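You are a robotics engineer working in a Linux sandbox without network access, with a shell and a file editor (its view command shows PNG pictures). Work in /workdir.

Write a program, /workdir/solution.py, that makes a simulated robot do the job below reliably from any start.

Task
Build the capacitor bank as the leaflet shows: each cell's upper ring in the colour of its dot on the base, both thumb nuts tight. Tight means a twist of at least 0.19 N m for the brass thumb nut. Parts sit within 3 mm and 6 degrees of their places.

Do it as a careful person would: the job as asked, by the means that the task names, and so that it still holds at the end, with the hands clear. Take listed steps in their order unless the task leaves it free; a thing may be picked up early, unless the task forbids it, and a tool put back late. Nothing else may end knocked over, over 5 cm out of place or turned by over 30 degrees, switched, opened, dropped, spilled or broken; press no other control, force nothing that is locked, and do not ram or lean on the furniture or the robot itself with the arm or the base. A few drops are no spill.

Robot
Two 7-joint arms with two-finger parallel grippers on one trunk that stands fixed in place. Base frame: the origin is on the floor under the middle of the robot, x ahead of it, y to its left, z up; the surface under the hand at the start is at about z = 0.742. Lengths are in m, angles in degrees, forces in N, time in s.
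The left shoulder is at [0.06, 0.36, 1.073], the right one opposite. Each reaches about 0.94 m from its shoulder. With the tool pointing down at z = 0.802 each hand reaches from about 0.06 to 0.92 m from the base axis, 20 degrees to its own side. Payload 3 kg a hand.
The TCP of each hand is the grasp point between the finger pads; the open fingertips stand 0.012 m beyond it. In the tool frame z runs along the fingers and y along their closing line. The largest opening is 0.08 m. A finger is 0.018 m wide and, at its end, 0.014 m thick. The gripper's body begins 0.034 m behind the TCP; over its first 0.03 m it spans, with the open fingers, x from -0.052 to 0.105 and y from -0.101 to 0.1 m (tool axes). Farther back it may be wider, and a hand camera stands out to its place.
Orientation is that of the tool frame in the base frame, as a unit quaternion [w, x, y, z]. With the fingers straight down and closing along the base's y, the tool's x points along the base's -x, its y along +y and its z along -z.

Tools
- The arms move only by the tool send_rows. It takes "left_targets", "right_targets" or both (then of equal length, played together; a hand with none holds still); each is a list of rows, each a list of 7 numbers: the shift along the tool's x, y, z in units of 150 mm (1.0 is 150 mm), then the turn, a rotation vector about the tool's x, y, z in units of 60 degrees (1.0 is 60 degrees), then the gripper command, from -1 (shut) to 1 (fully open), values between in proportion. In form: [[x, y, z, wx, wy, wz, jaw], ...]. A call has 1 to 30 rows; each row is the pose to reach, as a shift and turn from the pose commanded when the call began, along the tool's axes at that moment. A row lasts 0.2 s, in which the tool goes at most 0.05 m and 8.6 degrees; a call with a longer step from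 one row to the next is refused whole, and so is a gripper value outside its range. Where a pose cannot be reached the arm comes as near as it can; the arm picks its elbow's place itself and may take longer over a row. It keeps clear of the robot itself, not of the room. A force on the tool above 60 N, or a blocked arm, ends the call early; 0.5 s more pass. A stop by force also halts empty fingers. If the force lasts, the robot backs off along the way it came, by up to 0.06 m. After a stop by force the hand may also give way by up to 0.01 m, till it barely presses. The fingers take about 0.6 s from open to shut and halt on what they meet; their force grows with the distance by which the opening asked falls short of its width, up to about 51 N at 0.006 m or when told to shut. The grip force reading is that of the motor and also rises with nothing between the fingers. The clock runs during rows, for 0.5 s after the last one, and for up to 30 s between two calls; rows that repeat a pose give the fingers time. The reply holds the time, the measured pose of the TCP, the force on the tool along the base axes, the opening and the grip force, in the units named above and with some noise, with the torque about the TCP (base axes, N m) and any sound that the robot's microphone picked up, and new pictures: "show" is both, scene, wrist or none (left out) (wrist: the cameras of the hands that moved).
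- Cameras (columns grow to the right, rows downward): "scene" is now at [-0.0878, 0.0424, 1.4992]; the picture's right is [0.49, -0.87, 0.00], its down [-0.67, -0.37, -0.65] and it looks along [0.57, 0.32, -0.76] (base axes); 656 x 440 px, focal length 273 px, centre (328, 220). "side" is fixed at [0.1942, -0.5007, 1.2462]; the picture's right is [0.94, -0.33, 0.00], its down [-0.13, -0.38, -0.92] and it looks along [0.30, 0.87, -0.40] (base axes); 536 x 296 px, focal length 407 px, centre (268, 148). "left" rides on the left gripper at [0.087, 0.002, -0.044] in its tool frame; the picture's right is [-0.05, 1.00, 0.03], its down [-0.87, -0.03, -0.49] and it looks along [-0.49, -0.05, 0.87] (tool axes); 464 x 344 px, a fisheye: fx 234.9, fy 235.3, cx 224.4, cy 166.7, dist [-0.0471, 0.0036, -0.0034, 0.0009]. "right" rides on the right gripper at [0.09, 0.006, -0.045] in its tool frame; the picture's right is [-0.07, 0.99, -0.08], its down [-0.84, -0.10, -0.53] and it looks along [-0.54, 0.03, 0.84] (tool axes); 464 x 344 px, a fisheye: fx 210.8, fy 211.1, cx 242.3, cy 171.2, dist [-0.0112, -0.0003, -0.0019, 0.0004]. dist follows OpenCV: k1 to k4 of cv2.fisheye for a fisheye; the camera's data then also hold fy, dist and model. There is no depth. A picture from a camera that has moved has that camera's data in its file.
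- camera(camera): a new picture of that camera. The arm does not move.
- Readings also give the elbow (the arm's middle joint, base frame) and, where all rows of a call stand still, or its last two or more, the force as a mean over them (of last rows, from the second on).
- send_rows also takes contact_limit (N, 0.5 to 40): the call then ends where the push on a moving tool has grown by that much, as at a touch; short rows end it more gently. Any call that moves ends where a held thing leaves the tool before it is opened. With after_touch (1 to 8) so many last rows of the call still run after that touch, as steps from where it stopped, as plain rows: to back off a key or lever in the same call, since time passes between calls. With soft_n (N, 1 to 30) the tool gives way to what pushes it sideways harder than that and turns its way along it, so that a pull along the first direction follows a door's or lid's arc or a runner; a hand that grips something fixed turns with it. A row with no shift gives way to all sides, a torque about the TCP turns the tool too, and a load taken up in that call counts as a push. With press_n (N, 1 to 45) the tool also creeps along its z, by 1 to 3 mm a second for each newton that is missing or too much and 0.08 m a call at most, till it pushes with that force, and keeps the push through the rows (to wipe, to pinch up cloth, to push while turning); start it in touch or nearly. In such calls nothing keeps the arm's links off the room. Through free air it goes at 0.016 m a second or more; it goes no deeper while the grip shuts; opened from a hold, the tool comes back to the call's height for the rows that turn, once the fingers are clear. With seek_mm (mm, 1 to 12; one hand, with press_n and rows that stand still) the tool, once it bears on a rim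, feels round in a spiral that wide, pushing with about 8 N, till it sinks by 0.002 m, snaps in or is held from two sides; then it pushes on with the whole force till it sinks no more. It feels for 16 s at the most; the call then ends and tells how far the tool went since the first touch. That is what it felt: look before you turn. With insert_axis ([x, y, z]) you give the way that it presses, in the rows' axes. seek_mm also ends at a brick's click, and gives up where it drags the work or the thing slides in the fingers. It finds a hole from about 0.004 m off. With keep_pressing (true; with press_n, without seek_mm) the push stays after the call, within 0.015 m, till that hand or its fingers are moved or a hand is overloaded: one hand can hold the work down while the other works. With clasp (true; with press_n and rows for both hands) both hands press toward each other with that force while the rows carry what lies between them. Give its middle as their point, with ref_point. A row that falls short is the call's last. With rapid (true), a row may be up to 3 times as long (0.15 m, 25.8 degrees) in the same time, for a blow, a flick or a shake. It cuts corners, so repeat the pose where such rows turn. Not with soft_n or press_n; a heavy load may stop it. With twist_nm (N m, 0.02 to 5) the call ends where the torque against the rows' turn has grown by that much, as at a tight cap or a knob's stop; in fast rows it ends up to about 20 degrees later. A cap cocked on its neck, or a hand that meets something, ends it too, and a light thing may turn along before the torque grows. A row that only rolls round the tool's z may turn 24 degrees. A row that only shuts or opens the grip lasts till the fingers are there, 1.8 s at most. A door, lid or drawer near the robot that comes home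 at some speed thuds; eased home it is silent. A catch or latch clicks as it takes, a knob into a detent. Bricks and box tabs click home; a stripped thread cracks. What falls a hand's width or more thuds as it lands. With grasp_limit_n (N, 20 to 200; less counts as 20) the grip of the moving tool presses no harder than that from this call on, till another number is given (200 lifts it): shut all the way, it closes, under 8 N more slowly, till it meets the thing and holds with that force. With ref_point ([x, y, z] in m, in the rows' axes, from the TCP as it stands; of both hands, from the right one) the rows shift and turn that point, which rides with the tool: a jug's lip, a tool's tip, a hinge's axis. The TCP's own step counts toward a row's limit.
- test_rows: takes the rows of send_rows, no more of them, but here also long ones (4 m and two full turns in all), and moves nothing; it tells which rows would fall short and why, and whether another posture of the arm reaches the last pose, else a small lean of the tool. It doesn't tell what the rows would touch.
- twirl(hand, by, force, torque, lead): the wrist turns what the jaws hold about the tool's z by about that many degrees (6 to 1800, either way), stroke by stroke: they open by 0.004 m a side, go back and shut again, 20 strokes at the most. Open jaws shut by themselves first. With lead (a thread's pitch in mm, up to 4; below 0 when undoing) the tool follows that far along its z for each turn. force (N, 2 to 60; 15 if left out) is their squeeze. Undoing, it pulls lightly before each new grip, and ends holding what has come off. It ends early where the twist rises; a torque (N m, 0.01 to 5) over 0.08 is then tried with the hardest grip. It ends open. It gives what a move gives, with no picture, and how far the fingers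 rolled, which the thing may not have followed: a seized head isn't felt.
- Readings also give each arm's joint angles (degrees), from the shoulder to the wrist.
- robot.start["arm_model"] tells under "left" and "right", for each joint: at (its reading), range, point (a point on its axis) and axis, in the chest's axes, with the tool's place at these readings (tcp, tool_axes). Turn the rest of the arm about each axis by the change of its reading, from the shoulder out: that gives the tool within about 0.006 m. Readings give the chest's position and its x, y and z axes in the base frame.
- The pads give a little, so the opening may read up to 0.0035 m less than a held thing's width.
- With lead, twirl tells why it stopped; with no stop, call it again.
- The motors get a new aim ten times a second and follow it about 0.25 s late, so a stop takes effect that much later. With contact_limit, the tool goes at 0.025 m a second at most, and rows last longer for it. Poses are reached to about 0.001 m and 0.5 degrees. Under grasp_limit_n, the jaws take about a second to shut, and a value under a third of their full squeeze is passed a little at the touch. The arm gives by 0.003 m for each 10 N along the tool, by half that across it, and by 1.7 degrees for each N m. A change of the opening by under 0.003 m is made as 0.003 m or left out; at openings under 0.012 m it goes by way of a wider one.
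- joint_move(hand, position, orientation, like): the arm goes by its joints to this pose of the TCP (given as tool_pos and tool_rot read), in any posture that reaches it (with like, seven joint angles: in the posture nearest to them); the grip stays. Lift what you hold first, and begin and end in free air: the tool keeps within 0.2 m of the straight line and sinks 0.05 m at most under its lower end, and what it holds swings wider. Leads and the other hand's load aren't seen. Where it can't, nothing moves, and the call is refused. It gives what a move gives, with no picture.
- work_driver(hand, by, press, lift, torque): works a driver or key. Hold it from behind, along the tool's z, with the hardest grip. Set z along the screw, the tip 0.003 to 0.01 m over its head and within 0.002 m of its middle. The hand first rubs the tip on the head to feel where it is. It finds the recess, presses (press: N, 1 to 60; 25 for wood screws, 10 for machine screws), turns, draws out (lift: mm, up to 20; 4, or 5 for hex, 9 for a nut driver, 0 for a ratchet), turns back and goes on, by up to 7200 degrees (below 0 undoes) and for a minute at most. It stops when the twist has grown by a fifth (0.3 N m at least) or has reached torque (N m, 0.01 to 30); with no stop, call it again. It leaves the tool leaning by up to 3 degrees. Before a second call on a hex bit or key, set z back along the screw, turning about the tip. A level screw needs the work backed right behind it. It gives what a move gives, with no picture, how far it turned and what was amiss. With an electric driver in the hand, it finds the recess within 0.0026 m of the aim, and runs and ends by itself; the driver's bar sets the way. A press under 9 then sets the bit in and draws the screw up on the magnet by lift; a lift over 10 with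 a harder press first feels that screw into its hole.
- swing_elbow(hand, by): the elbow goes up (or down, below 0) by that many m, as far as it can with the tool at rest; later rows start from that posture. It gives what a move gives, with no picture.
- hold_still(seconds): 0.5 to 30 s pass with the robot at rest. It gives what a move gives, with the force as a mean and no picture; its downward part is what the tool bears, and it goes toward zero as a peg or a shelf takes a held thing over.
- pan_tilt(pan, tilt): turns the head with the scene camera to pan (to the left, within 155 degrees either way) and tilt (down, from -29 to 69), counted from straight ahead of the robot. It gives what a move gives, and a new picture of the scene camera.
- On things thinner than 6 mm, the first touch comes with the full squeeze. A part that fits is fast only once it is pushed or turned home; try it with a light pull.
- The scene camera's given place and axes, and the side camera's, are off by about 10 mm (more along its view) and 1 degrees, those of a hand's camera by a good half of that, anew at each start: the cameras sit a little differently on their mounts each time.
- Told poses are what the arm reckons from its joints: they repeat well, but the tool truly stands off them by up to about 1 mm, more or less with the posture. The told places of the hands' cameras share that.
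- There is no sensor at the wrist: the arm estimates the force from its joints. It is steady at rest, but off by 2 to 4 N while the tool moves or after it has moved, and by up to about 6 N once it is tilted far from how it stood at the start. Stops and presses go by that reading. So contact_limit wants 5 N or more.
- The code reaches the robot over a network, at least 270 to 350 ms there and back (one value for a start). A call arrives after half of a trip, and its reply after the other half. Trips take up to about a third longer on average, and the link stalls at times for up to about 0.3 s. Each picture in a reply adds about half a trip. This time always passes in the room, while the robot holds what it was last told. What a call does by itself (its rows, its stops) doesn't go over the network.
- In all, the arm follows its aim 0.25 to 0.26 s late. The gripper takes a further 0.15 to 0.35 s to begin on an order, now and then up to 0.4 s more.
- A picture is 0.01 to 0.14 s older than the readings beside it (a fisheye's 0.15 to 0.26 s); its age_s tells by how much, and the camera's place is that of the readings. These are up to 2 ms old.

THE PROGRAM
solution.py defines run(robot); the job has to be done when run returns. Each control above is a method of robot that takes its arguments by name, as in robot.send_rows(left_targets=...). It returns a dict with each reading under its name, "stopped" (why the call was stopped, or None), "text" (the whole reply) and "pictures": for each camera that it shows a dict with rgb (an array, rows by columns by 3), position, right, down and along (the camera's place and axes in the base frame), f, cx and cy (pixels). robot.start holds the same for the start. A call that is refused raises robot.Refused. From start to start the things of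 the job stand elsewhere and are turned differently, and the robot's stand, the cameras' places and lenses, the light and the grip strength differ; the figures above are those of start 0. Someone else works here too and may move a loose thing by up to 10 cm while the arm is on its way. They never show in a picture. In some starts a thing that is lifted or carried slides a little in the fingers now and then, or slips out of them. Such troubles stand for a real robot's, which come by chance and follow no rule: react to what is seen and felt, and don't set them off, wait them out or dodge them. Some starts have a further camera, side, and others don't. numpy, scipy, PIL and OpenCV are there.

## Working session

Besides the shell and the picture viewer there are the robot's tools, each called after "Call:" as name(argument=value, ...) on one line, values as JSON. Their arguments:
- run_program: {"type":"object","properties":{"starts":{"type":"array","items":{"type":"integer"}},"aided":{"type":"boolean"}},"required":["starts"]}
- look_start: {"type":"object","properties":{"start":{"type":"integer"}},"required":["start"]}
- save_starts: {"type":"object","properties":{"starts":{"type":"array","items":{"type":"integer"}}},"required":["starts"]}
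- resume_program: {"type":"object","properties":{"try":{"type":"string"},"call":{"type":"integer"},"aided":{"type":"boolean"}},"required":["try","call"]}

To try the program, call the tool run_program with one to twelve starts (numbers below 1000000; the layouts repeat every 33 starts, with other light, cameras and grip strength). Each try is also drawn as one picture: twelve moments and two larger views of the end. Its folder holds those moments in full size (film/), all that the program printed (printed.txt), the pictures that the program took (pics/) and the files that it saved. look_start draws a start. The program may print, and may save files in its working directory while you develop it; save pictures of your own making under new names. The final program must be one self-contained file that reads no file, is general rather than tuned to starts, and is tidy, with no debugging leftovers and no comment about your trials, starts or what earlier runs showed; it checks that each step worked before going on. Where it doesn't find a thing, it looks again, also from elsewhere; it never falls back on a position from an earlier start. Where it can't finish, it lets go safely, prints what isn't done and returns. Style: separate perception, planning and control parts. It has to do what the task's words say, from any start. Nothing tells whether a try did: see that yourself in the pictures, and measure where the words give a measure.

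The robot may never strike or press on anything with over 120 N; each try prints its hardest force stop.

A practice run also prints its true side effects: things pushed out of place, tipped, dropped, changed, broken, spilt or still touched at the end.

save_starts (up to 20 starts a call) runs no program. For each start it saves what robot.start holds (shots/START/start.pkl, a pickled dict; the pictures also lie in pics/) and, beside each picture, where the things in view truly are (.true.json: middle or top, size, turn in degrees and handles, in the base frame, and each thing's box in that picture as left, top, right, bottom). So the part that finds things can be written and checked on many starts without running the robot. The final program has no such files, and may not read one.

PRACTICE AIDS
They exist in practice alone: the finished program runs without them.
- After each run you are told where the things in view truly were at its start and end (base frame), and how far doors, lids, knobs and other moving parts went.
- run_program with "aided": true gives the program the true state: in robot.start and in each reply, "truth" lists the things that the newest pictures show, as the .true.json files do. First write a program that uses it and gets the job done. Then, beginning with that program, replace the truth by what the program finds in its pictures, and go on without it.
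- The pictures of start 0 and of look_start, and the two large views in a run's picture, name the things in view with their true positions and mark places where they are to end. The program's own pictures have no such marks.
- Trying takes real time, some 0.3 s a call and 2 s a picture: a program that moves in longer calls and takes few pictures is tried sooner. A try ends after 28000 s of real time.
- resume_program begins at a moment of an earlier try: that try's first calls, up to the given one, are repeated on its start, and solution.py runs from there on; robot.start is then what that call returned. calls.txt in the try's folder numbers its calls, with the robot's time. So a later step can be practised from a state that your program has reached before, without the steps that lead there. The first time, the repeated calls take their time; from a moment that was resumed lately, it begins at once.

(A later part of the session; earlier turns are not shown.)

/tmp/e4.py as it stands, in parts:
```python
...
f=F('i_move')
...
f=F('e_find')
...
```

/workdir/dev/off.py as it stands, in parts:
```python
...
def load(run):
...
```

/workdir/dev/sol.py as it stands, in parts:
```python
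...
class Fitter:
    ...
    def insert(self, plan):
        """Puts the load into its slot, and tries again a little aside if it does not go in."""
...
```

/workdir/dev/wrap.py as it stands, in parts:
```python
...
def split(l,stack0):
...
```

View /workdir/v/ends036.png

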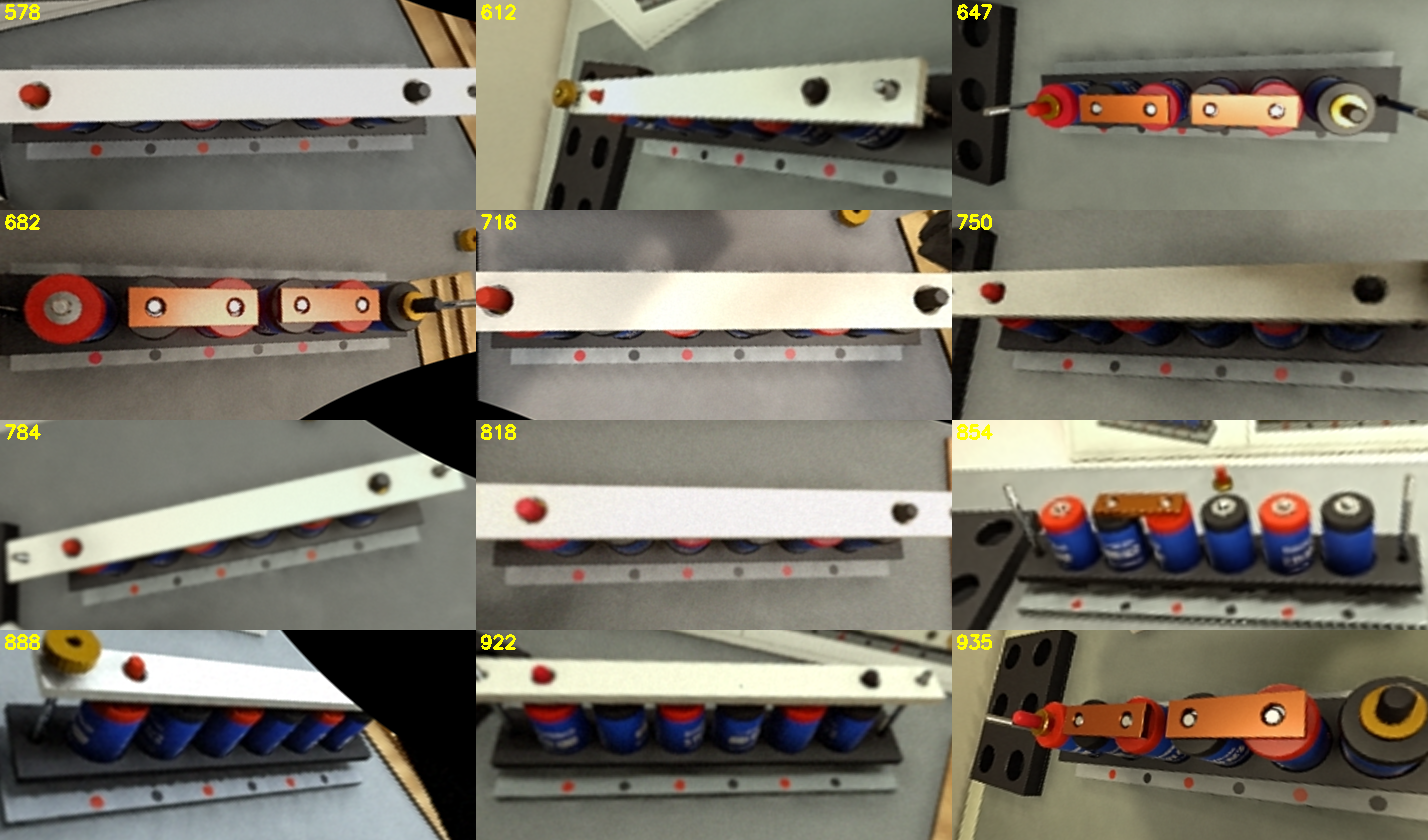

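```bash
cd /workdir; cat > dev/nuts036.py <<'EOF'
import glob,json,cv2,numpy as np
ims=[];extra=[]
for r in sorted(glob.glob('/workdir/runs/036_*')):
    F=sorted(glob.glob(r+'/pics/*.json'),key=lambda f:int(f.split('/')[-1].split('_')[0])); z=np.array([json.load(open(f))['position'][2] for f in F])
    low=abs(z-z[-1])<.004; i=len(F)-1; spans=[]
    for _ in range(2):
        e=i
        while low[i]: i-=1
        spans.insert(0,(i+1,e))
        while not low[i]: i-=1
    print(r[-3:],[b-a+1 for a,b in spans])
    for (a,b),n in zip(spans,'LR'):
        im=cv2.imread(F[b][:-4]+'png')[194:344,145:325].copy(); cv2.putText(im,r[-3:]+n,(3,15),0,.5,(0,255,255),2); ims.append(im)
        if r[-3:]=='784': print('   camera heading',[round(float(np.degrees(np.arctan2(*json.load(open(f))['right'][1::-1])))) for f in F[a:b+1]]); extra+=[F[a-1],F[b]]
row=np.hstack([cv2.resize(cv2.imread(f[:-4]+'png'),(360,267)) for f in extra])
cv2.imwrite('/workdir/v/nuts036.png',np.vstack([np.hstack(ims[i:i+8]) for i in range(0,24,8)]+[row]))
EOF
python3 dev/nuts036.py; python3 - <<'EOF'
import pickle,numpy as np
st,D=pickle.load(open('/workdir/dev/scenes/25.pkl','rb')); b=D['base']; print('layout 25 base at the start',b[:3,3].round(3),np.degrees(np.arctan2(b[1,0],b[0,0])).round(1),D['scale'])
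EOF
```

```text
578 [23, 34]
612 [22, 32]
647 [33, 55]
682 [12, 28]
716 [8, 28]
750 [23, 29]
784 [16, 26]
   camera heading [65, 61, 54, 44, 29, -32, -12, 48, 28, -50, 59, 53, 48, 43, 36, 28]
   camera heading [58, 54, 47, 37, 21, 21, 26, 11, 5, -2, -9, -18, -29, -39, -50, 48, 35, 26, 17, 9, 2, -4, -10, -17, -23, -28]
818 [15, 33]
854 [16, 48]
888 [29, 34]
922 [39, 45]
935 [22, 28]
layout 25 base at the start [0.617 0.251 0.759] -79.8 0.9369796736016885
```

View /workdir/v/nuts036.png

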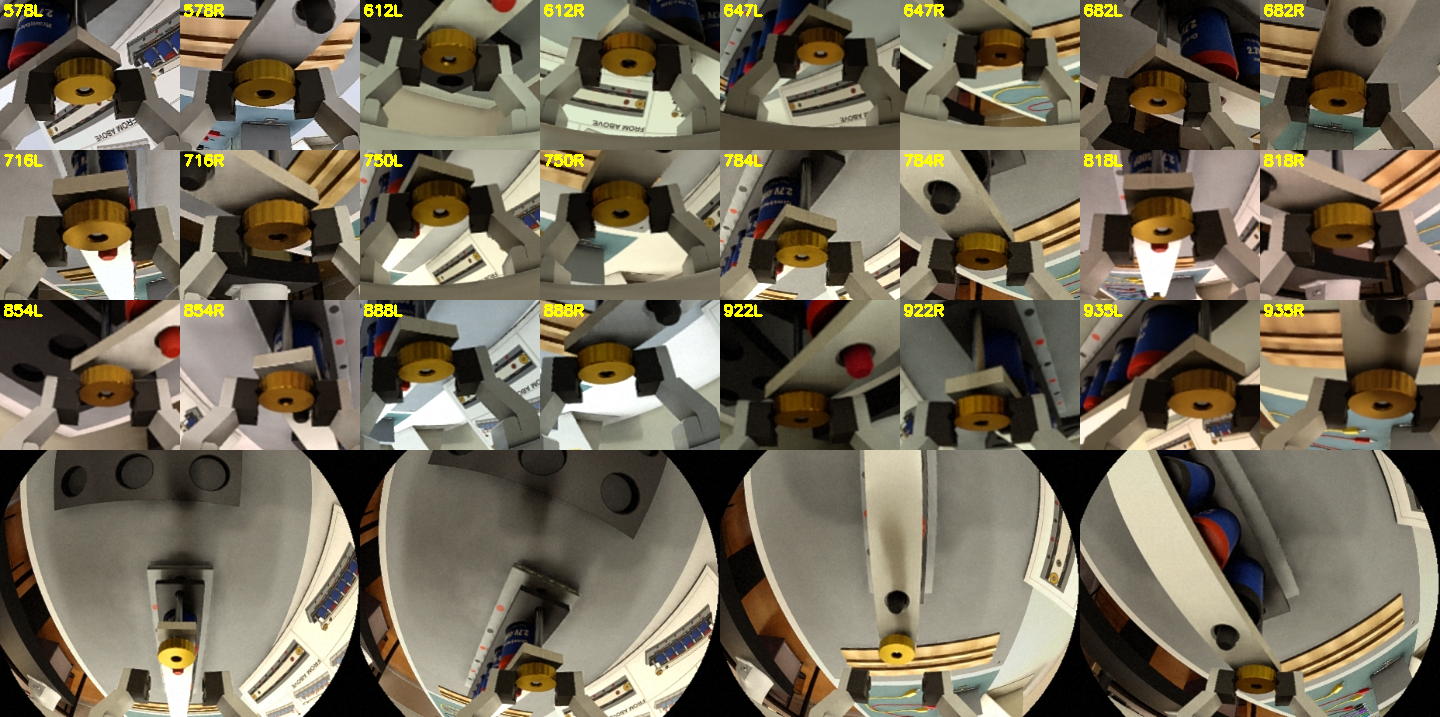

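```bash
cd /workdir && cmp solution.py v/solution_036.py && echo "identical to tested version" && python3 -m py_compile solution.py && wc -l solution.py && grep -nE "open\(|pickle|imwrite|imread|np\.load|np\.save|truth|\.true" solution.py | head
```

```text
identical to tested version
2559 solution.py
```

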